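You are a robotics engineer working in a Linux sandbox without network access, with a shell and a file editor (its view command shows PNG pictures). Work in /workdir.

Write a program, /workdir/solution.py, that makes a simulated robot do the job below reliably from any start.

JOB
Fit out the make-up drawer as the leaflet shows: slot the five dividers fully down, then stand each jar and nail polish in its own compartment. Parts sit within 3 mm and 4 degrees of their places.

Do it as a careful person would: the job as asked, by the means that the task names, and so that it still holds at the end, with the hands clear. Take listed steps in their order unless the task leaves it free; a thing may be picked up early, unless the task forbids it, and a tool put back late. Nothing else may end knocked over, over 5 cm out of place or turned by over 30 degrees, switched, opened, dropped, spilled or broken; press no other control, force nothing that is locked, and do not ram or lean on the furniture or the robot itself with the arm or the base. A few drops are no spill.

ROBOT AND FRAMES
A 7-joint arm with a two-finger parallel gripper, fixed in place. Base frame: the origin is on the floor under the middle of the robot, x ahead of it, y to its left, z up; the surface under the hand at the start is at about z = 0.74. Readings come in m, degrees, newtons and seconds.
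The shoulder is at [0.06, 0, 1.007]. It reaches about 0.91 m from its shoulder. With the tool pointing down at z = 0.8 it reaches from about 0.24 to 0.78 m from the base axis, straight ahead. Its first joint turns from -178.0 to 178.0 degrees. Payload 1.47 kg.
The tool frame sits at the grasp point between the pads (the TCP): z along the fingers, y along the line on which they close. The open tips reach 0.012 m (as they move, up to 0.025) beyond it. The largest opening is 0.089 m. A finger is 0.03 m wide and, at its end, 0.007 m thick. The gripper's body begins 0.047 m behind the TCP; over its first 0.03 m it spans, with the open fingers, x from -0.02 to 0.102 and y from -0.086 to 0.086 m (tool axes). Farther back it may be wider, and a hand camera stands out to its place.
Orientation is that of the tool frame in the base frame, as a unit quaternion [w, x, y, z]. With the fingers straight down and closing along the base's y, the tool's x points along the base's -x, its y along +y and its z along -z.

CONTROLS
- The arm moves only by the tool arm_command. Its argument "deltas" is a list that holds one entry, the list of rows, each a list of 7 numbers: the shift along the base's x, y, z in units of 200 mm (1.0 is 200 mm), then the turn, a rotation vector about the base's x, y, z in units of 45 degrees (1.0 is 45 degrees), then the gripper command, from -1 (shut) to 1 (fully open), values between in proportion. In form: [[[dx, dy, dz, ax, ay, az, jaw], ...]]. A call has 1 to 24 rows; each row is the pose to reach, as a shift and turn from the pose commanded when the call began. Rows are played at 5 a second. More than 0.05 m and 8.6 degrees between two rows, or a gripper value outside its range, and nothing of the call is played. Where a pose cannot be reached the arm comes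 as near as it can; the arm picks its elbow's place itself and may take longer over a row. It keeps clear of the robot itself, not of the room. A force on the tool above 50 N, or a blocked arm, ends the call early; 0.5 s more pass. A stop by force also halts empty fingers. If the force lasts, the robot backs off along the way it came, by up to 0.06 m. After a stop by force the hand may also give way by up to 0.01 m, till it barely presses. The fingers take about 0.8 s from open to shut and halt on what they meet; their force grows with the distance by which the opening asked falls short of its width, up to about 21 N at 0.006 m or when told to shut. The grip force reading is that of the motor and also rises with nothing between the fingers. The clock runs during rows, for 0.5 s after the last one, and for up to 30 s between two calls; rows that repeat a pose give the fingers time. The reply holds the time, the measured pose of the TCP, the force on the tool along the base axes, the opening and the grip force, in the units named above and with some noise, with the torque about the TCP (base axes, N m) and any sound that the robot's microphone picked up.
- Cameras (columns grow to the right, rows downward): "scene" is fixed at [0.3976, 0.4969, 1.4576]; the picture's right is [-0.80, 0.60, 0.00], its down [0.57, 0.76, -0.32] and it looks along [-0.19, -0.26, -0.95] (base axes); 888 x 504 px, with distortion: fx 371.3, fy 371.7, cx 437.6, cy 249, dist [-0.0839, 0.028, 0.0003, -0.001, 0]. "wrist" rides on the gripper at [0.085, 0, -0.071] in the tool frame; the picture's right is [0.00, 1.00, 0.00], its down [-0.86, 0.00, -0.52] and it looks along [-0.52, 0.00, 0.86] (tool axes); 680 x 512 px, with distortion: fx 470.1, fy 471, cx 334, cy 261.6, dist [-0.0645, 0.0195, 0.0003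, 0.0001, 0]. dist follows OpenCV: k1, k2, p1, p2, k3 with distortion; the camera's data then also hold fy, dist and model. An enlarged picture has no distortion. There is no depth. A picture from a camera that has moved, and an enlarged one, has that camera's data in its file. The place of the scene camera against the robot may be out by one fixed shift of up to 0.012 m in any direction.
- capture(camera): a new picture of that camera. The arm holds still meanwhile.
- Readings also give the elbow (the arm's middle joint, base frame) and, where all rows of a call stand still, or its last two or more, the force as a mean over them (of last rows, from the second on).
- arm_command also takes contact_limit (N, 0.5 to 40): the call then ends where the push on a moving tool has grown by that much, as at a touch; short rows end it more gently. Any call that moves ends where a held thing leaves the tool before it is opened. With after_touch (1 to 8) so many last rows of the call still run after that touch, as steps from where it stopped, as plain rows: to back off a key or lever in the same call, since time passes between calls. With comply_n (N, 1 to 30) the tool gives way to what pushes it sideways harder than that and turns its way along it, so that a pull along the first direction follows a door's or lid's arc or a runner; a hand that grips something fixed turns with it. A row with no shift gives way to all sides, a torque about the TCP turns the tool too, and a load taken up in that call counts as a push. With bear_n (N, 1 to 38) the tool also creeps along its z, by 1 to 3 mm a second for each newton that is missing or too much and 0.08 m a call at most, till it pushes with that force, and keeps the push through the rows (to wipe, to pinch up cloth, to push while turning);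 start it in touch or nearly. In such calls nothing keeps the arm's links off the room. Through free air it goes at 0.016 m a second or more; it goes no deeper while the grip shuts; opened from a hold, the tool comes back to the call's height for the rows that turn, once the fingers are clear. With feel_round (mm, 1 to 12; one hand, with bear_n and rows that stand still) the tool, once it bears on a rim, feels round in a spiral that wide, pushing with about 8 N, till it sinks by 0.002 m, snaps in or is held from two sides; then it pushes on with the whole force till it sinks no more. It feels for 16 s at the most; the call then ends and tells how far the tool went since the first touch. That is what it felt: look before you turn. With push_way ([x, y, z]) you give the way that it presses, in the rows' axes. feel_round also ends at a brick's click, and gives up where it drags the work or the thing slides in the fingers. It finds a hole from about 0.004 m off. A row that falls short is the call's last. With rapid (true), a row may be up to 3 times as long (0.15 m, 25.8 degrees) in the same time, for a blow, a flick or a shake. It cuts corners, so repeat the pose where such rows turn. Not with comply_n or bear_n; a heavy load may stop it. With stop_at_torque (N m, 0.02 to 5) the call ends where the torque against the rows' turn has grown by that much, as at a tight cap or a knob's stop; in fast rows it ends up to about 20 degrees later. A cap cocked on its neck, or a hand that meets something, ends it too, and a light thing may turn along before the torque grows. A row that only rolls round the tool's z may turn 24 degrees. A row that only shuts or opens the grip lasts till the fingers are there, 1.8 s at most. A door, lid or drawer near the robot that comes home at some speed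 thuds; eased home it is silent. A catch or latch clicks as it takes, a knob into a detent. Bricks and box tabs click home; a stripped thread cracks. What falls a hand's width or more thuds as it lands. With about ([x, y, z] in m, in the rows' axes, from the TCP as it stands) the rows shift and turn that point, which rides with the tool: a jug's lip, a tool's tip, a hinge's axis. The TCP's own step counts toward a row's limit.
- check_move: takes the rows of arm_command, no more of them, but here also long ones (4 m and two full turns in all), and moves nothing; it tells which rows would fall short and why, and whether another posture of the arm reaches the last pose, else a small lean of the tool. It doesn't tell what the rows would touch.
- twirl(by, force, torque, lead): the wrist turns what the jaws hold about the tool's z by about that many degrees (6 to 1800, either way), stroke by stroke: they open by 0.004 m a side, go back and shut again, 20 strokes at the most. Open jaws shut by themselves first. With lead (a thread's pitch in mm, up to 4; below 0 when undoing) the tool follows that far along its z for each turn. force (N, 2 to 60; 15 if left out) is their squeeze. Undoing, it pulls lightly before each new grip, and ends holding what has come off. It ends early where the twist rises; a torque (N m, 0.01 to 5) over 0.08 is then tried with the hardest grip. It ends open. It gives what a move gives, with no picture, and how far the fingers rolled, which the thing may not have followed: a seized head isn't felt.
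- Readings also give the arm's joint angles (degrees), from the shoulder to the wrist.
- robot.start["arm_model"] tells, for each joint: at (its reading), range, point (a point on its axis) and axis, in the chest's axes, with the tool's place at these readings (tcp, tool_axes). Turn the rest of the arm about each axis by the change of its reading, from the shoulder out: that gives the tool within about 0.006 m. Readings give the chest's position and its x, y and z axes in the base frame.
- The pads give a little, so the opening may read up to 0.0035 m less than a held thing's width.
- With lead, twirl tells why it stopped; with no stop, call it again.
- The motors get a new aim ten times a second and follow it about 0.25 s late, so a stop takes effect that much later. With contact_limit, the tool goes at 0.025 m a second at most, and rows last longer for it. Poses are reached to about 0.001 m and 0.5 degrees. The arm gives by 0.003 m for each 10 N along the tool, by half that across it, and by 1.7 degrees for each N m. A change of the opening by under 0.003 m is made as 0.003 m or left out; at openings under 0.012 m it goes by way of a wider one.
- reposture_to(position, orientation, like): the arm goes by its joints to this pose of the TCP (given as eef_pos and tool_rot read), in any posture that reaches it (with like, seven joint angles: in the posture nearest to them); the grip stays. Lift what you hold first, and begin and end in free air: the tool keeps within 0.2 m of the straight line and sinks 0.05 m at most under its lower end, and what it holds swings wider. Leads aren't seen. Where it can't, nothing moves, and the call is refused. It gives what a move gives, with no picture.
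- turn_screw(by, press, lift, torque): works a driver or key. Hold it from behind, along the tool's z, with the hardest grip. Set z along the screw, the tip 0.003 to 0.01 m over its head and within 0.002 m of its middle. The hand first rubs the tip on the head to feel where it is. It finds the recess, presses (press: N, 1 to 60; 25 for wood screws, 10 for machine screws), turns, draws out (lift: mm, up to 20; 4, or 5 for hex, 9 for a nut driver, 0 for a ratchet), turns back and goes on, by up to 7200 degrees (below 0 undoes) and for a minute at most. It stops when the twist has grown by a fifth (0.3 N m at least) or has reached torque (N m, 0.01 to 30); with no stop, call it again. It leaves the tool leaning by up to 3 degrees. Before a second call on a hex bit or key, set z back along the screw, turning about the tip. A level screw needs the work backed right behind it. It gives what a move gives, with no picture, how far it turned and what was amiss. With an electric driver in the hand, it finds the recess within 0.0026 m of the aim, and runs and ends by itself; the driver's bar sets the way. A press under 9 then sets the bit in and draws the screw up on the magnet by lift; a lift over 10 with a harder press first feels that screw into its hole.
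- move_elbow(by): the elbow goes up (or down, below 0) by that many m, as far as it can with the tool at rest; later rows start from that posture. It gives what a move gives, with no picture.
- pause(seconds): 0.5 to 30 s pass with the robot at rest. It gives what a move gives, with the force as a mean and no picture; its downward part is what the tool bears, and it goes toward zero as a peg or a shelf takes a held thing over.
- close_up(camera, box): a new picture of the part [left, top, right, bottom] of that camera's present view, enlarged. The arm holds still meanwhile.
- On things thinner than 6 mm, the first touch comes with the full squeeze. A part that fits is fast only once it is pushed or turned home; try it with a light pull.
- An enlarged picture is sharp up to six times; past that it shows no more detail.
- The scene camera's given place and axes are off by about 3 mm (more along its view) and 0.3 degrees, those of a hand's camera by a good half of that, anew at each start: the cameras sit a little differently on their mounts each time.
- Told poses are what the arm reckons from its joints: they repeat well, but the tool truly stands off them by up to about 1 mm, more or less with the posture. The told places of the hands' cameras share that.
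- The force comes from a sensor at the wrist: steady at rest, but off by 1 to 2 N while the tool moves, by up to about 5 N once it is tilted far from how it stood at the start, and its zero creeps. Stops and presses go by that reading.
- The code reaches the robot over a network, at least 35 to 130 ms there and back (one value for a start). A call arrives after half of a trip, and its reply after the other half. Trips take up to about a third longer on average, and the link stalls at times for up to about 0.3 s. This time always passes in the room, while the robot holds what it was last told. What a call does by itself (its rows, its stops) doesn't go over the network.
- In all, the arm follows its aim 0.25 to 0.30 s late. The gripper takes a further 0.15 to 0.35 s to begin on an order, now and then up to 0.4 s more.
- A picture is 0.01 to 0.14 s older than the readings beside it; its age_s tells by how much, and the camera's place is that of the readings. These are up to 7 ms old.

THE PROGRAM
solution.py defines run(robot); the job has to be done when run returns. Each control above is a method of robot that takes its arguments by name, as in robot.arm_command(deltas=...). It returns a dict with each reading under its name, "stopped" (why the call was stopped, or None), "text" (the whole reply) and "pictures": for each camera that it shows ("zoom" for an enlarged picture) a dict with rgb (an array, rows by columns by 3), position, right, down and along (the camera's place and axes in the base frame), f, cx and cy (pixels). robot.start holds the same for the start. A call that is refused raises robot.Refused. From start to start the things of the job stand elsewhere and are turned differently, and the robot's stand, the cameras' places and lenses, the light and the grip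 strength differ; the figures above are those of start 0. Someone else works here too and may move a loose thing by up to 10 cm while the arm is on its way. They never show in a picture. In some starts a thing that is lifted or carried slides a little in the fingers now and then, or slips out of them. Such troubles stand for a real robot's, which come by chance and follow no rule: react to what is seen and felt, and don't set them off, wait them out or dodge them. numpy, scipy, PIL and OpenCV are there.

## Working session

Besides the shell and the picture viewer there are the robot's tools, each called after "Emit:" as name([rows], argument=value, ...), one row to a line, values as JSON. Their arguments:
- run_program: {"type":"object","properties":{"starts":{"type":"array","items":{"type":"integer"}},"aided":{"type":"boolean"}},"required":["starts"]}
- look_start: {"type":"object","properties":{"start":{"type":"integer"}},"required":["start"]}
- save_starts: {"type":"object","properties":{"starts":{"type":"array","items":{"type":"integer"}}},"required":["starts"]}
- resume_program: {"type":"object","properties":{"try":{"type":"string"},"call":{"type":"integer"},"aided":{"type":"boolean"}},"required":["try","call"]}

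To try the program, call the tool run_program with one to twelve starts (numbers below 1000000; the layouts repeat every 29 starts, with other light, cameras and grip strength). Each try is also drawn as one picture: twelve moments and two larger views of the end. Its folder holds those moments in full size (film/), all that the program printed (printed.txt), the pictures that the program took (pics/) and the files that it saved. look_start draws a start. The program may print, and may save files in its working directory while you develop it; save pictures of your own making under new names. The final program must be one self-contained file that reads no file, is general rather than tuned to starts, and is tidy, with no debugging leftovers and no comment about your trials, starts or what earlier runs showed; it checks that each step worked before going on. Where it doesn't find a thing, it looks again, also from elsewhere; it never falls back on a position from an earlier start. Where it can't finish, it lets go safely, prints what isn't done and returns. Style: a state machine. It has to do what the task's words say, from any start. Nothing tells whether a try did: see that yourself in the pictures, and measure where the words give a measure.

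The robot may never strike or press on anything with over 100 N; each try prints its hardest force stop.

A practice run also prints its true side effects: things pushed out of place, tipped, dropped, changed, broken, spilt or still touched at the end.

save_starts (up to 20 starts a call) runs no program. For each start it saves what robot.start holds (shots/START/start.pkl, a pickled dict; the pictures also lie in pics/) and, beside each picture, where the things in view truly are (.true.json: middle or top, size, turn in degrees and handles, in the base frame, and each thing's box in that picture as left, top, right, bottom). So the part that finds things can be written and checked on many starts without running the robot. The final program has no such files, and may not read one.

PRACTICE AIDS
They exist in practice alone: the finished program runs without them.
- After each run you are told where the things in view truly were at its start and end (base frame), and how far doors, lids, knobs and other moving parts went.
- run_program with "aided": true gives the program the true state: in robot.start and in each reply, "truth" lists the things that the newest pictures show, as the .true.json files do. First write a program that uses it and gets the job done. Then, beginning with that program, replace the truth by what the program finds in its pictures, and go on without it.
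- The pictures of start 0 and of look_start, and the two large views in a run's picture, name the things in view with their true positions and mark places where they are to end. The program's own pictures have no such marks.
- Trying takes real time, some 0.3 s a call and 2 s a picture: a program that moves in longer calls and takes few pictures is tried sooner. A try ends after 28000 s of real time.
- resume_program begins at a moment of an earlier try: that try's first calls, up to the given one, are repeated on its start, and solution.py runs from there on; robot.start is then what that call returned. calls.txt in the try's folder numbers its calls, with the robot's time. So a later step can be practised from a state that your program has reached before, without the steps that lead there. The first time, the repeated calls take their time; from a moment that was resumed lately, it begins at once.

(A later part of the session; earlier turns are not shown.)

```bash
cd /workdir; cat dev/src/p3_find.py dev/src/p4_arm.py
```

```text
# ---------------------------------------------------------------- finding jars and nail polishes

FREE = (0.03, 0.03, 0.03, 40 * DEG, 40 * DEG, 0.1 * DEG)
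STANDING = (0.02, 0.02, 0.00005, 0.02 * DEG, 0.02 * DEG, 0.02 * DEG)
LYING = (0.00005, 0.005, 0.005, 8 * DEG, 0.02 * DEG, 0.02 * DEG)


def blob_rays(view, item):
    """Rays to the patches of the item's colour that are about as large as it is."""
    mask = ((view.likeness(item.colour) > 0.5) & (view.hidden == 0)).astype(np.uint8)
    mask = cv2.morphologyEx(mask, cv2.MORPH_OPEN, np.ones((3, 3), np.uint8))
    _, _, stats, centres = cv2.connectedComponentsWithStats(mask)
    _, height, radius = item.cylinders[0]
    rays = []
    for area, centre in sorted(zip(stats[1:, 4], centres[1:]), key=lambda blob: -blob[0])[:12]:
        scale = np.linalg.norm(view.on_level(centre, BOARD_Z + height / 2) - view.eye) / view.f
        if 0.25 < area * scale ** 2 / (2 * radius * height) < 3:
            rays.append(view.rays(centre))
    return rays


def item_seeds(views, item):
    """Points where the middle of the item may be: where rays cross, or meet its height."""
    lines = [(view.eye, ray) for view in views for ray in blob_rays(view, item)]
    crossings = []
    for (a, way_a), (b, way_b) in combinations(lines, 2):
        if np.linalg.norm(a - b) > 0.05 and way_a @ way_b < 0.985:
            s, t = np.linalg.lstsq(np.column_stack([way_a, -way_b]), b - a, rcond=None)[0]
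            p, q = a + s * way_a, b + t * way_b
            if np.linalg.norm(p - q) < 0.018 and TABLE_Z < p[2] < TABLE_Z + 0.13:
                crossings.append((np.linalg.norm(p - q), (p + q) / 2))
    z = BOARD_Z + item.cylinders[0][1] / 2
    points = [point for _, point in sorted(crossings, key=lambda c: c[0])]
    points += [eye + ray * (z - eye[2]) / ray[2] for eye, ray in lines if ray[2] < -0.2]
    seeds = []
    for point in points:
        if all(np.linalg.norm(point - seed) > 0.025 for seed in seeds):
            seeds.append(point)
    return seeds


def groove_contrast(views, pose):
    """How much a jar stands out along the line where the groove under its lid should be."""
    contrasts = [0.0]
    for view in views:
        eye = apply(invert(pose), view.eye)
        arc = [0.0245 * heading(np.arctan2(eye[1], eye[0]) + angle) for angle in np.linspace(-0.8, 0.8, 17)]
        heights = GROOVE_Z + np.linspace(-0.005, 0.005, 21)
        pixels = view.project(apply(pose, np.add(arc, UP * heights[:, None, None])))
        seen = view.shows(pixels).all(0)
        if np.hypot(*eye[:2]) > 0.35 * abs(eye[2]) and seen.sum() > 5:
            shade = np.log(view.sample(view.rgb, pixels)[:, seen] + 12)
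            before, after = shade[4:-4] - shade[:-8], shade[4:-4] - shade[8:]
            line = np.where(before * after > 0, np.minimum(abs(before), abs(after)), 0).max(2)
            contrasts.append(np.median(line, axis=1).max())
    return max(contrasts)


def locate_item(views, item, others, wanted):
    """Fit the item to the views in every likely posture, at places that are wanted; return the best fit."""
    half = item.cylinders[0][1] / 2
    turns = 4 if item.kind == 'jar' else 8
    postures = [np.eye(3)] + [axes_from(UP, heading(k * np.pi / 4)) for k in range(turns)]
    seeds = [seed for seed in item_seeds(views, item) if wanted(seed)]
    guesses = [] if item.pose is None else [item.pose]
    guesses += [make_pose(seed - axes[:, 2] * half, axes) for axes in postures for seed in seeds[:5]]
    best = Fit(item.pose)
    for guess in guesses:
        fit = fit_thing(views, item.at(guess), FREE, others, reaches=(14, 8, 4, 3))
        if fit.count > 25 and fit.support > best.support and TABLE_Z < item.at(fit.pose).middle[2] < TABLE_Z + 0.13:
            best = fit
        if best.support > 0.85:
            break
    if best.support and item.kind == 'jar':
        flipped = best.pose @ make_pose(2 * half * UP, turn((np.pi, 0, 0)))
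        evidence = groove_contrast(views, flipped) - groove_contrast(views, best.pose)
        if evidence + 0.02 * (flipped[2, 2] - best.pose[2, 2]) > 0:
            best = replace(best, pose=flipped)
    return best


def grounded(item, grounds):
    """The item's pose, stood or laid exactly on the ground if it nearly is; else its x points upward."""
    middle, axis, tilt = item.middle, item.pose[:3, 2], tilt_of(item.pose)
    _, length, radius = item.cylinders[0]
    height = cast(middle, -UP[None], grounds, OTHER)[1][0]
    if tilt < 8 * DEG and abs(height - length / 2) < 0.006:
        return make_pose(middle - UP * height)
    if abs(tilt - np.pi / 2) < 9 * DEG and abs(height - radius) < 0.005:
        middle, axis = middle + UP * (radius - height), unit(axis * (1, 1, 0))
    return make_pose(middle - axis * length / 2, axes_from(UP, axis))


def refit_item(views, item, others):
    """Fit an item that may have slid a little, but has kept its posture."""
    if tilt_of(item.pose) > 2 * DEG:
        return fit_thing(views, item, LYING, others)
    outline = fit_thing(views, item, STANDING, others, (14, 8, 4, 2.5))
    rim = fit_thing(views, item.at(outline.pose), STANDING, others, (5, 3, 2.5), rim_marks)
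    return replace(rim, support=(outline.support + rim.support) / 2) if outline.support > 0.15 else outline


# ---------------------------------------------------------------- finding a divider that has fallen

ANYWHERE = np.array([0.2, 0.2, 0.2, 2.0, 2.0, 2.0])
NEARBY = (0.004, 0.003, 0.003, 5 * DEG, 1.5 * DEG, 1.5 * DEG)


class Traces:
    """What a view shows of a stray divider: wood where the known things have none."""
    STEP = 3

    def __init__(self, view, things, board):
        grid = np.stack(np.meshgrid(*(np.arange(0, size, self.STEP) for size in view.size)), -1)
        rays = view.rays(grid)
        material, depth = (values.reshape(grid.shape[:2])
                           for values in cast(view.eye, rays.reshape(-1, 3), things, WHITE))
        beside = abs(apply(invert(board.pose), view.eye + rays * depth[..., None])[..., 1]) > BOARD_HALF[1] + 0.02
        known = cv2.dilate((np.isin(material, (WOOD, OTHER)) | beside).astype(np.uint8), np.ones((3, 3)))
        wood = view.likeness(WOOD) > 0.5
        strays = grid[(wood & (view.hidden == 0))[::self.STEP, ::self.STEP] & (known == 0)]
        self.view, self.depth = view, cv2.erode(depth.astype(np.float32), np.ones((3, 3)))
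        self.strays = np.random.default_rng(0).permutation(strays)[:max(len(strays) // 12, 40)]
        self.from_wood = cv2.distanceTransform((~wood & (view.hidden == 0)).astype(np.uint8), cv2.DIST_L2, 5)

    def misses(self, pose, half):
        """How many pixels the strays lie outside a plate, and the plate's visible points from any wood."""
        view, h = self.view, DIVIDER_HEIGHT / 2
        ends = view.project(apply(pose, [(-half, 0, -h), (half, 0, -h), (half, 0, h), (-half, 0, h)]))
        sides, offsets = np.roll(ends, -1, 0) - ends, self.strays[:, None] - ends
        share = np.clip((offsets * sides).sum(2) / ((sides * sides).sum(1) + 1e-6), 0, 1)
        apart = np.linalg.norm(offsets - share[..., None] * sides, axis=2).min(1)
        left = sides[:, 0] * offsets[..., 1] > sides[:, 1] * offsets[..., 0]
        outside = np.where(left.all(1) | ~left.any(1), 0, np.maximum(apart - 2.5, 0))
        points = apply(pose, face_points(half))
        pixels = view.project(points)
        visible = view.sample(self.depth, pixels / self.STEP) > np.linalg.norm(points - view.eye, axis=1) - 0.004
        return np.concatenate([outside, view.sample(self.from_wood, pixels) * visible])


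@lru_cache(maxsize=None)
def face_points(half):
    return np.array(list(product(np.linspace(-half, half, 12) * 0.99, (0,), (-0.0195, -0.007, 0.007, 0.0195))))


def trace_line(traces):
    """The middle of the traces and the direction along them, roughly; None if there are hardly any."""
    points = np.vstack([t.view.on_level(t.strays, BOARD_Z + 0.03) for t in traces])
    if len(points) < 20:
        return None
    pairs = np.random.default_rng(0).choice(points, (200, 2))
    bands = [(abs(local[:, 0]) < 0.14) & (abs(local[:, 1]) < 0.025) for local in (
        apply(invert(level_pose((a + b) / 2, np.arctan2(b[1] - a[1], b[0] - a[0]))), points) for a, b in pairs)]
    points = points[max(bands, key=np.sum)]
    x, y, _ = np.linalg.svd(points - points.mean(0), full_matrices=False)[2][0]
    return level_pose(points.mean(0), np.arctan2(y, x))


def notch_contrast(views, divider, pose):
    """How much a divider stands out along the lines where its notches should be."""
    way, slots = NOTCHES[divider]
    points = np.array(list(product(slots, np.linspace(-0.008, 0.008, 33), (0,), np.linspace(0.007, 0.016, 4) * way)))
    points = apply(pose, np.column_stack([points[:, 0] + points[:, 1], points[:, 2:]])).reshape(-1, 4, 3)
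    contrasts = []
    for view in views:
        pixels = view.project(points)
        shade = np.log(view.sample(view.rgb, pixels) + 12).reshape(len(slots), 33, 4, 3)
        before, after = shade[:, 10:-10] - shade[:, :-20], shade[:, 10:-10] - shade[:, 20:]
        line = np.where(before * after > 0, np.minimum(abs(before), abs(after)), 0).max(3)
        facing = abs(unit(view.eye - pose[:3, 3]) @ pose[:3, 1])
        contrasts.append(facing * np.median(line, axis=2).max(1).mean())
    return np.mean(contrasts)


def locate_divider(traces, kind, others):
    """Fit a divider to its traces in any posture, then to its edges; its notches tell which way up it is."""
    line, half, views = trace_line(traces), DIVIDER_LENGTH[kind] / 2, [t.view for t in traces]
    if line is None:
        return Fit(None)
    found = []
    for roll, shift in product(np.arange(0, 180, 45) * DEG, (-0.03, 0.03)):
        pose = nudge(line, (shift, 0, 0, roll, 0, 0))

        def misses(change):
            return np.concatenate([t.misses(nudge(pose, change), half) for t in traces])
        for scale in (12, 2):
            pose = nudge(pose, solve(misses, np.full(6, 1e-3), ANYWHERE, scale)[0])
        found.append((np.log1p(misses(np.zeros(6)) ** 2 / 4).sum(), pose))
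    fits = []
    for cost, pose in sorted(found, key=lambda f: f[0])[:4]:
        pose = max(pose, pose @ UPSIDE_DOWN, key=lambda p: notch_contrast(views, kind, p) + 0.02 * p[2, 2])
        fit = fit_thing(views, Body(divider_boxes(kind), pose), NEARBY, others, (7, 4, 2.5, 2))
        fits.append((fit.count * fit.support - cost / 2, fit))
    note('found', *[(round(c), round(k)) for (c, _), (k, _) in zip(sorted(found, key=lambda f: f[0]), fits)])
    return max(fits, key=lambda f: f[0])[1]


# ---------------------------------------------------------------- the leaflet

# The card's frame: in the middle of its foot, x to the right, y up along its face.
CARD = make_pose((0, 0, 0), turn((60 * DEG, 0, 0)))
CARD_HALF, CARD_HEIGHT = 0.213, 0.306
RULES_ACROSS = [((-0.2, y), (0.2, y)) for y in (0.010, 0.1416, 0.2735)]
RULES_UPWARD = [((x, 0.010), (x, 0.2735)) for x in (-0.2026, -0.1018, 0.2026)] + [
    ((0.0, 0.1416), (0.0, 0.2735)), ((0.1018, 0.1416), (0.1018, 0.2735)), ((0.0508, 0.010), (0.0508, 0.1416))]
PLAN_MIDDLE, PLAN_SCALE = np.array([0.1265, 0.0717]), 0.429


def on_card(pose, points):
    points = np.asarray(points)
    return apply(pose @ CARD, np.concatenate([points, np.zeros_like(points[..., :1])], -1))


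def seek_leaflet(view, guess):
    """Find the leaflet by the rules between its panels, in a view that has it upright."""
    light = -view.darkness
    ridges = [ramp(np.minimum(np.roll(light, 3, axis), np.roll(light, -3, axis)) - light, 0.015, 0.02)
              for axis in (0, 1)]
    lines = [np.vstack([np.linspace(a, b, 24) for a, b in rules]) for rules in (RULES_ACROSS, RULES_UPWARD)]
    pose, score = guess, 0.0
    for reach, yaw_reach, step, width in ((0.11, 14 * DEG, 0.004, 5), (0.008, 2 * DEG, 0.001, 2)):
        images = [cv2.dilate(cv2.blur(ridge, shape[::-1]), np.ones((width, width), np.uint8))
                  for ridge, shape in zip(ridges, ((1, 5), (5, 1)))]
        pose, score = search_level(view, pose, lambda p: [(i, on_card(p, x)) for i, x in zip(images, lines)],
                                   reach, np.linspace(-yaw_reach, yaw_reach, 21), step)
    return pose, score


def plan_corners(pose):
    return on_card(pose, PLAN_MIDDLE + corners((-0.08, -0.07), (0.08, 0.07)))


def read_plan(view, pose):
    """The compartment that the leaflet's view from above gives to each colour, if all are legible."""
    disc = ring_points(tuple((0, radius) for radius in (0.003, 0.005, 0.007, 0.009)), 16)[:, :2]
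    pixels = view.project(on_card(pose, PLAN_MIDDLE + PLAN_SCALE * np.array(COMPARTMENTS)[:, None] + disc))
    shares = np.array([view.sample(view.likeness(colour), pixels).mean(1) for colour, _ in ITEMS])
    rows, cells = linear_sum_assignment(-shares)
    note('plan shares', list(shares[rows, cells].round(2).tolist()), cells.tolist())
    if shares[rows, cells].min() < 0.15 or shares[rows, cells].mean() < 0.5:
        return None
    return {colour: COMPARTMENTS[cell] for (colour, _), cell in zip(ITEMS, cells)}

# ---------------------------------------------------------------- the hand and what is in its way

FULL_OPENING = 0.0887
CAMERA_PLACE = np.array([0.085, 0.0, -0.071])
CAMERA_WAY = unit([-0.52, 0.0, 0.86])
PAD_HALF, PAD_LENGTH = 0.0155, 0.038


def tip_reach(opening):
    """How far the finger tips lie beyond the TCP; the fingers ride on 55 mm links."""
    return np.sqrt(0.055 ** 2 - (0.0355 - (FULL_OPENING - opening) / 2) ** 2) - 0.030


def finger_boxes(opening):
    """Pad and back rib of the finger on the tool's +y side."""
    y, tip = opening / 2, tip_reach(opening)
    return [((-PAD_HALF, y, tip - PAD_LENGTH), (PAD_HALF, y + 0.007, tip)),
            ((-0.012, y + 0.007, tip - 0.052), (0.012, y + 0.0135, tip - 0.008))]


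@lru_cache(maxsize=None)
def hand_points(opening):
    """Points on the skin of the hand, in the tool's frame."""
    finger = np.vstack([box_skin(low, high, (0.007, 0.0036, 0.007)) for low, high in finger_boxes(opening)])
    joint = np.array([0, opening / 2 + 0.016, tip_reach(opening) - 0.044])
    knuckle = np.array([0, 0.055 + 0.385 * opening, -0.039 - 0.28 * opening])
    link = np.vstack([np.linspace(joint + (x, 0, 0), knuckle + (x / 2, 0, 0), 6) for x in (-0.015, 0, 0.015)]
                     + [np.linspace(knuckle, (0, 0.052, -0.090), 4)])
    camera = box_skin((-0.014, -0.014, -0.026), (0.014, 0.014, 0.002), 0.014)
    rest = [link, link * (1, -1, 1),
            box_skin((-0.024, -0.050, -0.075), (0.024, 0.050, -0.047), 0.013),
            box_skin((-0.034, -0.050, -0.160), (0.034, 0.050, -0.085), 0.025),
            box_skin((-0.057, -0.017, -0.122), (-0.034, 0.017, -0.080), 0.017),
            box_skin((-0.042, -0.048, -0.290), (0.042, 0.048, -0.185), 0.035),
            np.linspace((0.035, 0, -0.117), (0.075, 0, -0.088), 4),
            apply(make_pose(CAMERA_PLACE, axes_from((1, 0, 0), CAMERA_WAY)), camera)]
    return np.vstack([finger, finger * (1, -1, 1), *rest])


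def clearance(tool, opening, things):
    """The least distance of the hand from the things and from the table."""
    points = apply(tool, hand_points(round(opening, 3)))
    least = points[:, 2].min() - TABLE_Z
    for thing in things:
        if least > -0.003:
            least = min(least, thing.distance(points))
    return least


def camera_aim(target, distance, yaw, lean=0.0):
    """The tool pose that puts the target in the middle of the hand's picture.

    The camera stands on the side `yaw`; `lean` swings the fingers toward that side,
    and at 31 degrees the camera looks straight down."""
    axes = axes_from(heading(yaw), heading(yaw) * np.sin(lean) - UP * np.cos(lean))
    return make_pose(target - axes @ (CAMERA_WAY * distance + CAMERA_PLACE), axes)


# ---------------------------------------------------------------- the arm

class Trouble(Exception):
    """A step did not work."""


class Kinematics:
    """The arm's joints, for planning postures with the elbow up."""
    SWING, EASY_SWING, BEND = 106.5 * DEG, 102 * DEG, (36 * DEG, 168 * DEG)  # to keep off the robot's body

    def __init__(self, start):
        model, chest = start['arm_model'], np.array(start['chest position'])
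        self.rest = np.radians(model['at'])
        self.limits = np.radians(model['range']) + (4 * DEG, -4 * DEG)
        self.limits[0], self.limits[3] = (-self.SWING, self.SWING), self.BEND
        self.pivots, self.axes = np.array(model['point']) + chest, unit(model['axis'])
        self.tool = make_pose(np.array(model['tcp']) + chest, np.transpose(model['tool_axes']))
        self.shoulder = self.pivots[0]

    def forward(self, joints):
        frame, axes, pivots = np.eye(4), [], []
        for axis, pivot, angle in zip(self.axes, self.pivots, joints - self.rest):
            axes.append(frame[:3, :3] @ axis)
            pivots.append(apply(frame, pivot))
            spin = turn(axis * angle)
            frame = frame @ make_pose(pivot - spin @ pivot, spin)
        return frame @ self.tool, np.array(axes), np.array(pivots)

    def polar(self, pose):
        """A tool pose as azimuth, radius, height, spin about the tool and two parts of lean."""
        x, y = pose[:2, 3] - self.shoulder[:2]
        azimuth = np.arctan2(y, x)
        axes = turn(-UP * azimuth) @ pose[:3, :3]
        lean = unit(np.cross(-UP, axes[:, 2])) * np.arccos(np.clip(-axes[2, 2], -1, 1))
        return np.array([azimuth, np.hypot(x, y), pose[2, 3], yaw_of(turn(-lean) @ axes), *lean[:2]])

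    def from_polar(self, values):
        azimuth, radius, z, spin, *lean = values
        axes = turn(UP * azimuth) @ turn([*lean, 0]) @ axes_from(heading(spin), -UP)
        return make_pose(self.shoulder * (1, 1, 0) + radius * heading(azimuth) + z * UP, axes)

    def solve(self, pose):
        """Joint angles for a tool pose, or None if it is out of reach."""
        azimuth, _, _, spin, _, _ = self.polar(pose)
        joints = np.array([azimuth, 0.3, 0.0, 1.6, 0.0, 1.1, -spin])
        last = np.inf
        for count in range(40):
            tool, axes, pivots = self.forward(joints)
            error = np.concatenate([pose[:3, 3] - tool[:3, 3],
                                    0.3 * cv2.Rodrigues(pose[:3, :3] @ tool[:3, :3].T)[0][:, 0]])
            size = np.linalg.norm(error)
            if size < 3e-4:
                return joints
            if count > 6 and size > 0.97 * last:
                break
            last = size
            jacobian = np.vstack([np.cross(axes, tool[:3, 3] - pivots).T, 0.3 * axes.T])
            jacobian[:, 2] = 0
            change = jacobian.T @ np.linalg.solve(jacobian @ jacobian.T + 1e-4 * np.eye(6), error)
            joints = np.clip(joints + change * min(1, 0.5 / abs(change).max()), *self.limits.T)
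        return None

    def reaches(self, *poses, swing=EASY_SWING):
        return all(joints is not None and abs(joints[0]) <= swing for joints in map(self.solve, poses))


class Arm:
    """Moves, grips and pictures. `aim` is the pose that was commanded last."""
    TRAVEL_Z = 0.93

    def __init__(self, robot):
        self.robot, self.reading = robot, robot.start
        self.kinematics = Kinematics(robot.start)
        self.aim = self.pose
        self.asked = 0.0 if robot.start['finger_force'] > 8 else self.opening
        self.mounting, self.gains = np.zeros(6), {}
        self.free_radius = 0.62

    @property
    def pose(self):
        w, x, y, z = self.reading['tool_rot']
        return make_pose(self.reading['eef_pos'], Rotation.from_quat([x, y, z, w]).as_matrix())

    @property
    def opening(self):
        return self.reading['gripper_width']

    @property
    def holding(self):
        return self.asked == 0 and self.opening > 0.0015

    @property
    def wrench(self):
        return np.array([self.reading['force'], self.reading['torque']])

    def play(self, path, **options):
        """Go through the poses of a path. Returns why the arm stopped early, or None."""
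        jaw = float(np.clip(2 * self.asked / FULL_OPENING - 1, -1, 1))
        for first in range(0, len(path), 20):
            part = path[first:first + 20]
            rows = [[*((pose[:3, 3] - self.aim[:3, 3]) / 0.2),
                     *(turn_vector(pose[:3, :3] @ self.aim[:3, :3].T) / (45 * DEG)), jaw] for pose in part]
            self.reading = self.robot.arm_command(deltas=[np.array(rows).tolist()], **options)
            self.aim = part[-1]
            if self.reading['stopped']:
                self.aim = self.pose
                return self.reading['stopped']
        return None

    def stands_at(self, pose):
        distance, angle = gap(self.pose, pose)
        return distance < 0.004 and angle < 2 * DEG

    def follow(self, path):
        """Go through free air, and make sure of the arrival."""
        stop = self.play(path)
        if not stop and not self.stands_at(path[-1]):
            self.aim = self.pose
            if np.linalg.norm(self.wrench[0]) < 6:
                stop = self.play(self.line(path[-1], 0.02) + [path[-1]])
        if stop or not self.stands_at(path[-1]):
            self.aim = self.pose
            raise Trouble(stop or 'the arm fell short')

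    def line(self, goal, step):
        distance, angle = gap(self.aim, goal)
        count = int(np.ceil(max(distance / step, angle / min(7 * DEG, 6 * step), 1)))
        spin = turn_vector(goal[:3, :3] @ self.aim[:3, :3].T)
        return [make_pose(self.aim[:3, 3] + (goal[:3, 3] - self.aim[:3, 3]) * share,
                          turn(spin * share) @ self.aim[:3, :3])
                for share in np.arange(1, count + 1) / count]

    def move(self, goal, step=0.025):
        """Go straight to a pose through free air."""
        if max(gap(self.aim, goal)) > 1e-4:
            self.follow(self.line(goal, step) + [goal])

    def settle(self, goal):
        """Go slowly to a pose and stand there for a steady reading of the force."""
        stop = self.play(self.line(goal, 0.003) + [goal] * 2)
        if stop:
            raise Trouble(stop)

    def true_up(self, goal):
        """Go to a pose, then take out what the arm misses it by."""
        self.move(goal, 0.01)
        self.aim = self.pose
        self.settle(goal)

    def feel(self, goal, limit, step=0.003):
        """Go straight to a pose, but stop at a touch. Returns True if it touched."""
        stop = self.play(self.line(goal, step) + [goal], contact_limit=limit)
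        if stop and 'left the tool' in stop:
            raise Trouble(stop)
        return bool(stop)

    def swing(self, goal):
        """Go round the shoulder, keeping the last joint within its range."""
        a, b = self.kinematics.polar(self.aim), self.kinematics.polar(goal)
        b[0] = a[0] + wrap(b[0] - a[0])
        fine = [self.kinematics.from_polar(a + (b - a) * share) for share in np.linspace(0, 1, 41)]
        distance, angle = np.array([gap(p, q) for p, q in zip(fine, fine[1:])]).max(0) * 40
        count = int(np.ceil(1.4 * max(distance / 0.035, angle / (8 * DEG), 0.5)))
        eased = np.arange(1, count + 1) / count
        eased -= 0.39 * np.sin(2 * np.pi * eased) / (2 * np.pi)
        self.follow([self.kinematics.from_polar(a + (b - a) * share) for share in eased] + [goal])

    def raised(self, pose, z, radius=np.inf):
        """The pose lifted to a height, and drawn in to a radius or as far as reach demands."""
        lifted = shifted(pose, UP * max(0.0, z - pose[2, 3]))
        inward = unit(-pose[:3, 3] * (1, 1, 0))
        least = max(0.0, np.hypot(*pose[:2, 3]) - radius - max(0.0, lifted[2, 3] - self.TRAVEL_Z) / 2)
        options = (shifted(lifted, inward * (least + d)) for d in np.arange(0, 0.15, 0.01))
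        return next((option for option in options if self.kinematics.solve(option) is not None), lifted)

    def can_work_at(self, tool, start):
        """Whether the hand can travel to `start`, close in to `tool` and lift from there."""
        return (self.kinematics.reaches(tool, start, shifted(tool, UP * 0.07))
                and self.kinematics.reaches(self.raised(start, self.TRAVEL_Z, self.free_radius)))

    def travel(self, goal, height=TRAVEL_Z):
        """Take the hand to a pose by way of free air, with the elbow up."""
        above = self.raised(goal, height, self.free_radius)
        joints = self.kinematics.solve(above)
        if joints is None:
            raise Trouble('a pose is out of reach')
        self.move(self.raised(self.aim, height), 0.035)
        self.move(self.raised(self.aim, height, self.free_radius), 0.035)
        x, y, z, w = Rotation.from_matrix(above[:3, :3]).as_quat().tolist()
        try:
            self.reading = self.robot.reposture_to(position=above[:3, 3].tolist(), orientation=[w, x, y, z],
                                                   like=np.degrees(joints).tolist())
        except self.robot.Refused:
            self.swing(above)
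        if self.reading['stopped'] or not self.stands_at(above):
            self.aim = self.pose
            raise Trouble(self.reading['stopped'] or 'the arm fell short')
        self.aim = above
        self.move(self.raised(goal, height), 0.02)
        self.move(goal)

    def carry(self, goal, z, overhang):
        """Take a held thing, which sticks out by `overhang`, to a pose by way of the height z."""
        self.move(self.raised(self.aim, z), 0.015)
        self.move(self.raised(self.aim, z, self.free_radius - overhang))
        self.swing(self.raised(goal, z, self.free_radius - overhang))
        self.move(self.raised(goal, z))
        self.move(goal, 0.015)

    def grip(self, opening):
        if abs(opening - self.asked) > 1e-4:
            self.asked = opening
            self.play([self.aim])

    def view(self, camera='wrist'):
        picture = self.robot.capture(camera=camera)['pictures'][camera]
        view = View(picture, self.gains.setdefault(camera, white_balance(picture)))
        if camera == 'wrist':
            view.correct(self.mounting)
            for (low, high), side in product(finger_boxes(self.opening), (1, -1)):
                view.hide(apply(self.pose, corners(np.subtract(low, 0.001), np.add(high, 0.001)) * (1, side, 1)))
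        return view

    def close_up(self, view, points):
        """An enlarged picture of the part of the hand's present view that holds some points."""
        pixels = np.clip(view.project(points) - View.BORDER, 0, np.array(view.size) - 2 * View.BORDER - 1)
        box = np.concatenate([pixels.min(0), pixels.max(0)]).astype(int).tolist()
        zoom = View(self.robot.close_up(camera='wrist', box=box)['pictures']['zoom'], self.gains['wrist'])
        zoom.pose = view.pose @ invert(view.told) @ zoom.told
        return zoom
```

```bash
cd /workdir; cat dev/src/p5_plan.py dev/src/p6_slot.py
```

```text
# ---------------------------------------------------------------- planning how to take and set down

@dataclass
class Grasp:
    """The tool's pose in a part's frame, the width between the pads, and the clearance worth giving up for a better one."""
    tool: np.ndarray
    width: float
    dislike: float = 0.0


@dataclass
class Move:
    """An item's way to `target`. It is round, so one hold is two grasps: one there and one here."""
    taking: Grasp
    opening: float
    setting: Grasp
    target: np.ndarray
    final: bool
    slight: bool


RELEASE = 0.005
LEANS = np.array((0, 14, -14, 28, -28)) * DEG
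PITCHES = (0, 12, -12, 24, -24, -36, -45, 36, 45, -54, 54, -66, 66, -78, 78, -90, 90, -105, 105, 120, 135, 144)


def pad_grasp(anchor, width, pitch, inset, offset=0.0):
    """The pads meet the anchor point `inset` behind their tips and `offset` beside their middle."""
    axes = axes_from((np.cos(pitch), 0, np.sin(pitch)), (np.sin(pitch), 0, -np.cos(pitch)))
    return Grasp(make_pose(anchor - axes @ (offset, 0, tip_reach(width) - inset), axes), width)


def item_grasps(item, final):
    """Ways to hold an item, the most upright first. In the drawer it is held by its lid or cap."""
    low, high, radius = item.cylinders[-1]
    pitches = np.array(PITCHES) * DEG
    if item.kind != 'jar':
        for pitch in pitches:
            inset = 0.008 if abs(pitch) < 30 * DEG else 0.005
            height = low + 0.005 + inset * abs(np.cos(pitch)) + PAD_HALF * abs(np.sin(pitch))
            yield pad_grasp(UP * height, 2 * radius, pitch, inset)
    elif final:
        for pitch, depth, offset in product(pitches[:3], (0.008, 0.005), (0, 0.0075, -0.0075, 0.011, -0.011)):
            yield pad_grasp(UP * (high - depth), 2 * radius, pitch, 0.005, offset)
    if not final:
        _, high, radius = item.cylinders[0]
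        for inset, pitch in product((0.008, 0.003), pitches):
            yield pad_grasp(UP * high * (0.45 + 0.25 * np.cos(pitch)), 2 * radius, pitch, inset)
        _, length, radius = item.cylinders[-1]
        for depth in (radius + 0.004, 0.012, 0.007, 0.004):
            end_to_end = pad_grasp(UP * (radius - depth), length, 0.0, 0.0)
            yield Grasp(make_pose(UP * length / 2, turn((np.pi / 2, 0, 0))) @ end_to_end.tool, length)


def backed(tool, distance):
    return shifted(tool, -tool[:3, 2] * distance)


def stand_off(tool):
    """The pose from which the tool closes in along its fingers."""
    return backed(tool, -0.05 / tool[2, 2])


def spins(pose, grasp):
    """The grasp turned about the axis of an item at a pose, in all ways that keep the hand above it."""
    for angle in np.arange(0, 360, 15 if abs(pose[2, 2]) > 0.5 else 7.5) * DEG:
        spun = replace(grasp, tool=level_pose((0, 0, 0), angle) @ grasp.tool)
        axes = (pose @ spun.tool)[:3, :3]
        if axes[2, 2] < -np.cos(56 * DEG) and abs(axes[2, 1]) < 0.45:
            yield spun


class Planner:
    """Finds a grasp that suits both the place where an item is and a place where it can go.

    After failures it prefers other choices."""

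    def __init__(self, arm, item, things, board, failures):
        self.arm, self.item, self.things, self.board = arm, item, things, board
        self.whims, self.boldness = np.random.default_rng(failures), min(failures, 3)
        self.clutter = Body(np.array([(0.38, -1, -0.01, 1, 1, 0.04, OTHER),
                                      (-1, -1, -0.01, -0.37, 1, 0.055, OTHER)]), board.pose)

    def room(self, tool, opening):
        """Clearance; all but the fingers also stays over whatever may lie beyond the board's ends."""
        skin = hand_points(round(opening, 3))
        above = self.clutter.distance(apply(tool, skin[skin[:, 2] < -0.04]))
        return min(clearance(tool, opening, self.things), above)

    def strain(self, tool):
        """A small penalty for a turned wrist, a roll and leaning inward, in units of clearance."""
        values = self.arm.kinematics.polar(tool)
        whim = 0.0005 * self.boldness * self.whims.random()
        return 0.0003 * abs(values[3]) + 0.002 * values[5] + 0.015 * abs(tool[2, 1]) + whim

    def best(self, options, need):
        """Of options (room, dislike, tool, grasp), the best grasp with enough room and in reach."""
        for room, _, tool, grasp in sorted(options, key=lambda o: self.strain(o[2]) - o[0] + o[1]):
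            if room >= need and self.arm.can_work_at(tool, stand_off(tool)):
                return grasp
        return None

    def taking(self, grasp, need):
        """The grasp's best turn at the item, and the widest opening that there is room for."""
        for play in (0.022, 0.012, RELEASE):
            opening, spare, options = grasp.width + play, (play - RELEASE) / 8, []
            for spun in spins(self.item.pose, grasp):
                tool = self.item.pose @ spun.tool
                room = min(0.01, self.room(tool, grasp.width))
                for distance in (0, 0.015, 0.03, 0.05):
                    if room >= need:
                        room = min(room, self.room(backed(tool, distance), opening) - spare)
                options.append((room, 0.0, tool, spun))
            spun = self.best(options, need)
            if spun:
                return spun, opening
        return None

    def setting(self, grasp, target, need, taken, stiffness):
        """The grasp's best turn at a target; `stiffness` weighs against turning the hand on the way."""
        options = []
        for spun in spins(target, grasp):
            tool = target @ spun.tool
            room = min(0.008, *(self.room(shifted(tool, UP * d), grasp.width + RELEASE) for d in (0, 0.012)))
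            options.append((room, stiffness * gap(tool, self.item.pose @ taken.tool)[1], tool, spun))
        return self.best(options, need)

    def plan(self, targets, final, need):
        slight = final and gap(self.item.pose, targets[0])[0] < 0.012
        grasps = list(item_grasps(self.item, final))
        shuffle = self.whims.random(len(grasps)) * (0 if final else 3 * self.boldness)
        for grasp in (grasps[k] for k in np.argsort(np.arange(len(grasps)) + shuffle)):
            if any(next(spins(target, grasp), None) for target in targets):
                taken = self.taking(grasp, need)
                for target in targets if taken else ():
                    setting = self.setting(grasp, target, need if final else 0.004, taken[0], 0.02 if slight else 0.0003)
                    if setting:
                        return Move(*taken, setting, target, final, slight)
        return None

    def free_spots(self):
        """Clear places on the board, the roomiest and nearest first."""
        rated = []
        for x, y in product(np.arange(-0.30, 0.301, 0.025), np.arange(-0.125, 0.126, 0.025)):
            spot = apply(self.board.pose, (x, y, 0))
            rim = (spot + UP * 0.035)[None]
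            room = min(thing.distance(rim) for thing in self.things if thing is not self.board)
            if room > 0.055 and self.board.distance(rim) > 0.034 and 0.44 < np.hypot(*spot[:2]) < 0.66:
                effort = 0.1 * np.linalg.norm(spot - self.item.middle) + 0.3 * abs(np.hypot(*spot[:2]) - 0.52)
                rated.append((effort - min(room, 0.09) + 0.02 * self.boldness * self.whims.random(), spot))
        spots = []
        for _, spot in sorted(rated, key=lambda r: r[0]):
            if all(np.linalg.norm(spot - other) > 0.06 for other in spots):
                spots.append(spot)
        return spots[:4]

    def lying_places(self, spots, standing):
        """Poses for the item on its side, top toward the robot, from which it can be stood up."""
        _, length, radius = self.item.cylinders[0]
        for swing, spot in product((45 * DEG, -45 * DEG, 0, 90 * DEG, -90 * DEG), spots):
            axis = -heading(np.arctan2(spot[1], spot[0]) + swing)
            pose = make_pose(spot + UP * radius - axis * length / 2, axes_from(UP, axis))
            if Planner(self.arm, self.item.at(pose), self.things, self.board, 0).plan(standing, False, 0.002):
                yield pose

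    def next_move(self, place, needs):
        """Straight to its place; else upright onto a free spot; else laid there."""
        upright = tilt_of(self.item.pose) < 2 * DEG
        move = upright and (self.plan([place], True, 0.0015) or self.plan([place], True, 0.0))
        spots = [] if move else self.free_spots()
        standing = [make_pose(spot) for spot in spots]
        for need in needs:
            move = (move or self.plan(standing, False, need)
                    or self.plan(list(islice(self.lying_places(spots, standing), 3)), False, need))
        return move

    def push(self, touches, stroke):
        """Where the shut fingers begin and end the best of some pushes (point, direction, dislike)."""
        rated = []
        for (touch, way, dislike), lean, spin in product(touches, LEANS, np.arange(4) * np.pi / 2):
            tool = pad_grasp(np.zeros(3), 0.0, lean, 0.0).tool @ level_pose((0, 0, 0), spin)
            run_up = 0.008 + (PAD_HALF if abs(np.cos(spin)) > 0.5 else 0.009)
            tool = make_pose(touch - way * run_up, axes_from(way, UP)) @ tool
            path = [shifted(tool, way * distance) for distance in np.linspace(0, stroke + 0.008, 4)]
            room = min(0.004, *(self.room(stage, 0.0) for stage in path))
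            if room > 0.0005 and clearance(tool, 0.0, [self.item]) > 0.001:
                dislike += 0.01 * abs(lean) + 0.002 * abs(np.sin(spin)) + self.strain(tool) - room
                rated.append((dislike, tool, path[-1]))
        for _, start, end in sorted(rated, key=lambda r: r[0]):
            if self.arm.can_work_at(end, shifted(start, UP * 0.06)):
                return start, end
        return None

    def righting_push(self):
        """A push on the top of a leaning item toward its foot, which tips it up."""
        if not 20 * DEG < tilt_of(self.item.pose) < 75 * DEG:
            return None
        top, way = apply(self.item.pose, UP * self.item.cylinders[-1][1]), unit(-self.item.pose[:3, 2] * (1, 1, 0))
        return self.push([(top + UP * z + np.cross(UP, way) * aside, turn(UP * swing) @ way,
                           z + 0.3 * abs(aside) + 0.01 * abs(swing))
                          for z, aside, swing in product((-0.005, -0.002, 0.001), (0, -0.007, 0.007), LEANS)], 0.025)


# ---------------------------------------------------------------- planning how to right a fallen divider

@dataclass
class Meeting:
    """The open hand comes in to `entry` and shuts at `tool`. On the way between, it tips the divider up."""
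    entry: np.ndarray
    tool: np.ndarray
    opening: float


@dataclass
class Rescue:
    """A fallen divider's way to `target`, where it stands or from where it can be stood up."""
    grasp: Grasp
    taking: Meeting
    setting: Meeting
    target: np.ndarray


def grasp_places(kind):
    """Places along a divider, leans toward its ends, and the hand's two ways round, with their dislike."""
    places = np.linspace(-0.485, 0.485, 13) * DIVIDER_LENGTH[kind]
    for x, lean, spin in product(places, LEANS, EITHER_WAY):
        yield x, lean, spin, 0.04 * abs(x) + 0.006 * abs(lean)


def face_grasps(kind, bite):
    """Ways to hold a divider by its faces, so far below its upper edge."""
    for x, lean, spin, dislike in grasp_places(kind):
        grasp = pad_grasp(np.array([x, 0, DIVIDER_HEIGHT / 2 - bite]), DIVIDER_THICK, lean, 0.0)
        yield Grasp(grasp.tool @ spin, DIVIDER_THICK, dislike)


def edge_grasps(kind, inset):
    """Ways to pinch a divider across its height, from the side of its +y face."""
    for (x, lean, spin, dislike), roll in product(grasp_places(kind), (0, 20 * DEG, -20 * DEG)):
        width = DIVIDER_HEIGHT * np.cos(roll) + DIVIDER_THICK * abs(np.sin(roll))
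        grasp = pad_grasp(np.array([x, 0, 0]), width, lean, inset + DIVIDER_HEIGHT / 2 * abs(np.sin(roll)))
        yield Grasp(make_pose(axes=turn((roll - np.pi / 2, 0, 0))) @ grasp.tool @ spin, width,
                    dislike + 0.004 * abs(roll))


def meetings(pose, grasp):
    """How the hand can come to a grasp of a divider at a pose. One that lies flat is tipped up on its far edge."""
    if grasp.width > DIVIDER_THICK:
        yield from (Meeting(pose @ grasp.tool, pose @ grasp.tool, grasp.width + play) for play in (0.012, 0.006))
        return
    x, _, z = apply(grasp.tool, UP * tip_reach(grasp.width))
    edge, bite = make_pose(UP * DIVIDER_HEIGHT / 2), DIVIDER_HEIGHT / 2 - z
    for angle in np.array((0, 15, 28, 40) if abs(x) < 0.035 else (0, 15)) * DEG:
        tipped = pose @ invert(edge) @ make_pose(axes=turn((-np.sign(pose[2, 1]) * angle, 0, 0))) @ edge
        drop = apply(pose @ edge, (x, 0, -bite / 2 / np.cos(angle))) - apply(tipped @ edge, (x, 0, -bite / 2))
        opening = DIVIDER_THICK / np.cos(angle) + bite * np.tan(angle) + 0.008
        yield Meeting(shifted(tipped @ grasp.tool, drop), tipped @ grasp.tool, opening)


def corner_rests(kind):
    """Poses flat across a back corner of the drawer, the upper edge toward its inside, in its frame."""
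    span = DIVIDER_LENGTH[kind] - 0.06
    for angle, side in product((45 * DEG, 32 * DEG, 58 * DEG), (-1, 1)):
        middle = np.add(INSIDE_HALF, WALL / 2) - span / 2 * heading(angle)[:2]
        inward = (-side * np.sin(angle), -np.cos(angle), 0)
        yield make_pose((side * middle[0], middle[1], WALL_TOP + DIVIDER_THICK / 2),
                        axes_from(np.cross(UP, inward), inward))


class RescuePlanner(Planner):
    """Finds a way to stand a fallen divider up, to lay it where that can be done, or to push it free."""
    DEEP, SHALLOW, STROKE = 0.017, 0.010, 0.04

    def open_room(self, meeting, grasp):
        """The clearance of a meeting; none if the hand would lie too flat."""
        room = 0.006 if meeting.tool[2, 2] < -np.cos(56 * DEG) else -1.0
        stages = [(backed(meeting.entry, distance), meeting.opening) for distance in (0, 0.015, 0.03, 0.05)]
        for tool, opening in stages + [(meeting.tool, meeting.opening), (meeting.tool, grasp.width)]:
            if room >= 0:
                room = min(room, self.room(tool, opening))
        return room

    def options(self, poses, grasps, need):
        """The grasps at these poses that have room and are in reach, the best first, with how to meet them."""
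        rated = []
        for pose, grasp in product(poses, grasps):
            for meeting in meetings(pose, grasp):
                room = self.open_room(meeting, grasp)
                if room >= need:
                    rated.append((grasp.dislike + 0.2 * self.strain(meeting.tool) - room / 2, pose, grasp, meeting))
                    break
        for _, pose, grasp, meeting in sorted(rated, key=lambda r: r[0]):
            if self.arm.can_work_at(meeting.tool, stand_off(meeting.entry)):
                yield pose, grasp, meeting

    def way(self, pose, grasps, targets, need):
        targets = [target @ spin for target, spin in product(targets, EITHER_WAY)]
        for _, grasp, taking in self.options([pose], grasps, need):
            for target, _, setting in self.options(targets, [grasp], 0.002):
                return Rescue(grasp, taking, setting, target)
        return None

    def stands(self, kind):
        """Free places between the rack's blocks where a divider can stand."""
        face = box_skin((-DIVIDER_LENGTH[kind] / 2, 0, -0.01), (DIVIDER_LENGTH[kind] / 2, 0, 0.02), 0.01)
        poses = (self.board.pose @ shifted(rack_pose(x), (-0.017, y, 0)) for (_, x), y in product(RACK[::-1], (0, -0.03)))
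        others = [thing for thing in self.things if thing is not self.board]
        return list(islice((pose for pose in poses if min(thing.distance(apply(pose, face)) for thing in others) > 0.03), 2))

    def next_rescue(self, kind, drawer):
        """By its upper edge to a stand; else across its height, or by its lower edge, to a rest."""
        pose, stands = self.item.pose if self.item.pose[2, 1] > 0 else self.item.pose @ HALF_TURN, self.stands(kind)
        middles = [grasp for grasp in face_grasps(kind, self.DEEP) if grasp.dislike < 0.0001]
        rests = [rest for rest in drawer.pose @ list(corner_rests(kind)) if self.way(rest, middles, stands, 0.002)]
        for need, bite, inset in ((0.002, self.DEEP, 0.005), (0.001, self.SHALLOW, 0.003), (0.0003, self.SHALLOW, 0.001)):
            ways = [(pose, face_grasps(kind, bite), stands), (pose, edge_grasps(kind, inset), rests),
                    (pose @ UPSIDE_DOWN, face_grasps(kind, bite), rests)]
            first = max(0, self.boldness - 1)
            for way in ways[first:] + ways[:first]:
                rescue = self.way(*way, need)
                if rescue:
                    return rescue
        return None

    def freeing_push(self, kind):
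        """A push on one end, so that the other end comes to stick out."""
        pose, half, touches = self.item.pose, DIVIDER_LENGTH[kind] / 2, []
        for side, z, aside in product((-1, 1), np.linspace(-0.018, 0.018, 5), (0, -0.005, 0.005)):
            way = unit(-side * pose[:3, 0] * (1, 1, 0))
            ahead = apply(pose, (-side * half, 0, 0)) + way * np.linspace(0.01, self.STROKE, 7)[:, None]
            if (abs(apply(invert(self.board.pose), ahead[-1])[1]) < BOARD_HALF[1] + 0.02
                    and min(thing.distance(ahead) for thing in self.things) > -0.002):
                touch = apply(pose, (side * half, 0, z)) + np.cross(UP, way) * aside
                touch[2] = max(touch[2] - 0.004, BOARD_Z + 0.0015)
                touches.append((touch, way, 0.1 * abs(z) + 0.3 * abs(aside) + 0.004 * way @ unit(touch)))
        return self.push(touches, self.STROKE)


# ---------------------------------------------------------------- feeling a divider into its slots

HOVER = 0.09


def dead_band(value, width):
    return np.sign(value) * np.maximum(abs(value) - width, 0)


class Slotting:
    """Lowers a held divider in short steps, giving way to side forces and backing off from snags."""
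    NEAR_SEAT, MOST_SNAGS = 0.022, 22

    def __init__(self, arm, hold, seat, length):
        self.arm, self.grasp, self.seat, self.half = arm, invert(hold), seat, length / 2
        self.height, self.drag, self.sweep, self.zero = HOVER - 0.002, 0.0, 0.0007, None

    @property
    def tool(self):
        return shifted(self.seat @ self.grasp, UP * self.height)

    def sense(self, rise):
        """Rise or sink, then read force and torque at the middle of the divider's lower edge."""
        self.height += rise
        self.arm.settle(self.tool)
        force, torque = (self.arm.wrench - self.zero) @ self.seat[:3, :3]
        torque += np.cross(self.grasp[:3, 3] + UP * DIVIDER_HEIGHT / 2, force)
        note('h', self.height * 1e3, force.round(1), torque.round(2))
        return force, torque

    def comply(self, force, torque):
        give = np.clip(0.0003 * dead_band(force[:2], 0.5), -0.0012, 0.0012)
        self.seat = nudge(self.seat, [*give, 0, 0, 0, 0.0003 * dead_band(torque[2], 0.05) / self.half ** 2])

    def way_round(self, push, twist):
        """The step that a touch asks for, as a shift along and across the divider and a turn."""
        # The arm gives slantwise, so a flat touch by itself pushes the tool toward the shoulder.
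        slant = 0.25 * unit(self.seat[:3, 3] * (1, 1, 0)) @ self.seat[:3, :2]
        along, across = 0.0008 * np.sign(dead_band(push[:2] + push[2] * slant, max(0.45, 0.35 * push[2])))
        spin = np.sign(dead_band(twist[2] - twist[1] * slant[1], 0.5 * self.half))
        away = np.sign(dead_band(twist[1], 0.06))
        if self.height > LINER_TOP + 0.003 and away:
            along, spin = away * (0.0008 if along * away > 0 else 0.0015), 0
        return np.array([along, across * (0.7 if spin else 1), 0, 0, 0, 0.0004 * spin / self.half])

    def clear_snag(self, force, torque):
        """Lift a little. Drag on the way up means that it is wedged; else the push tells where to go."""
        eased, eased_torque = self.sense(0.003)
        self.drag, push = max(0.0, -eased[2]), force - eased
        if self.drag > 0.6:
            mean_torque = (torque + eased_torque) / 2
            self.comply((force + eased) / 2, mean_torque)
            change = [0, 0, 0, 0, 0.5 * DEG * np.sign(dead_band(mean_torque[1], 0.04)), 0]
        else:
            change = self.way_round(push, torque - eased_torque)
            if not change.any() and push[2] > 1.8:
                change[1], self.sweep = self.sweep, -self.sweep - 0.0007 * np.sign(self.sweep)
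            elif not change.any():
                self.drag = push[2]
        note('SNAG', self.drag, np.array(change))
        self.seat = nudge(self.seat, change)
        self.arm.settle(self.tool)

    def lower(self):
        """Go down to the floor. Returns how far over its seat the divider seems to have stopped."""
        self.arm.true_up(self.tool)
        self.zero, snags, first = self.arm.wrench, 0, self.seat
        while self.height > -0.012 and snags < self.MOST_SNAGS and gap(self.seat, first)[0] < 0.008:
            force, torque = self.sense(-0.0025 if self.height > self.NEAR_SEAT else -0.0035)
            if self.height > self.NEAR_SEAT and force[2] > self.drag + 0.9:
                snags += 1
                self.clear_snag(force, torque)
            elif force[2] > 7:
                self.height = self.arm.pose[2, 3] - (self.seat @ self.grasp)[2, 3]
                self.arm.settle(self.tool)
                note('seated', self.height * 1e3, snags, (invert(first) @ self.seat)[:3, 3] * 1e3)
                return self.height
            else:
                self.comply(force, torque)
        raise Trouble('the divider does not go in')
```

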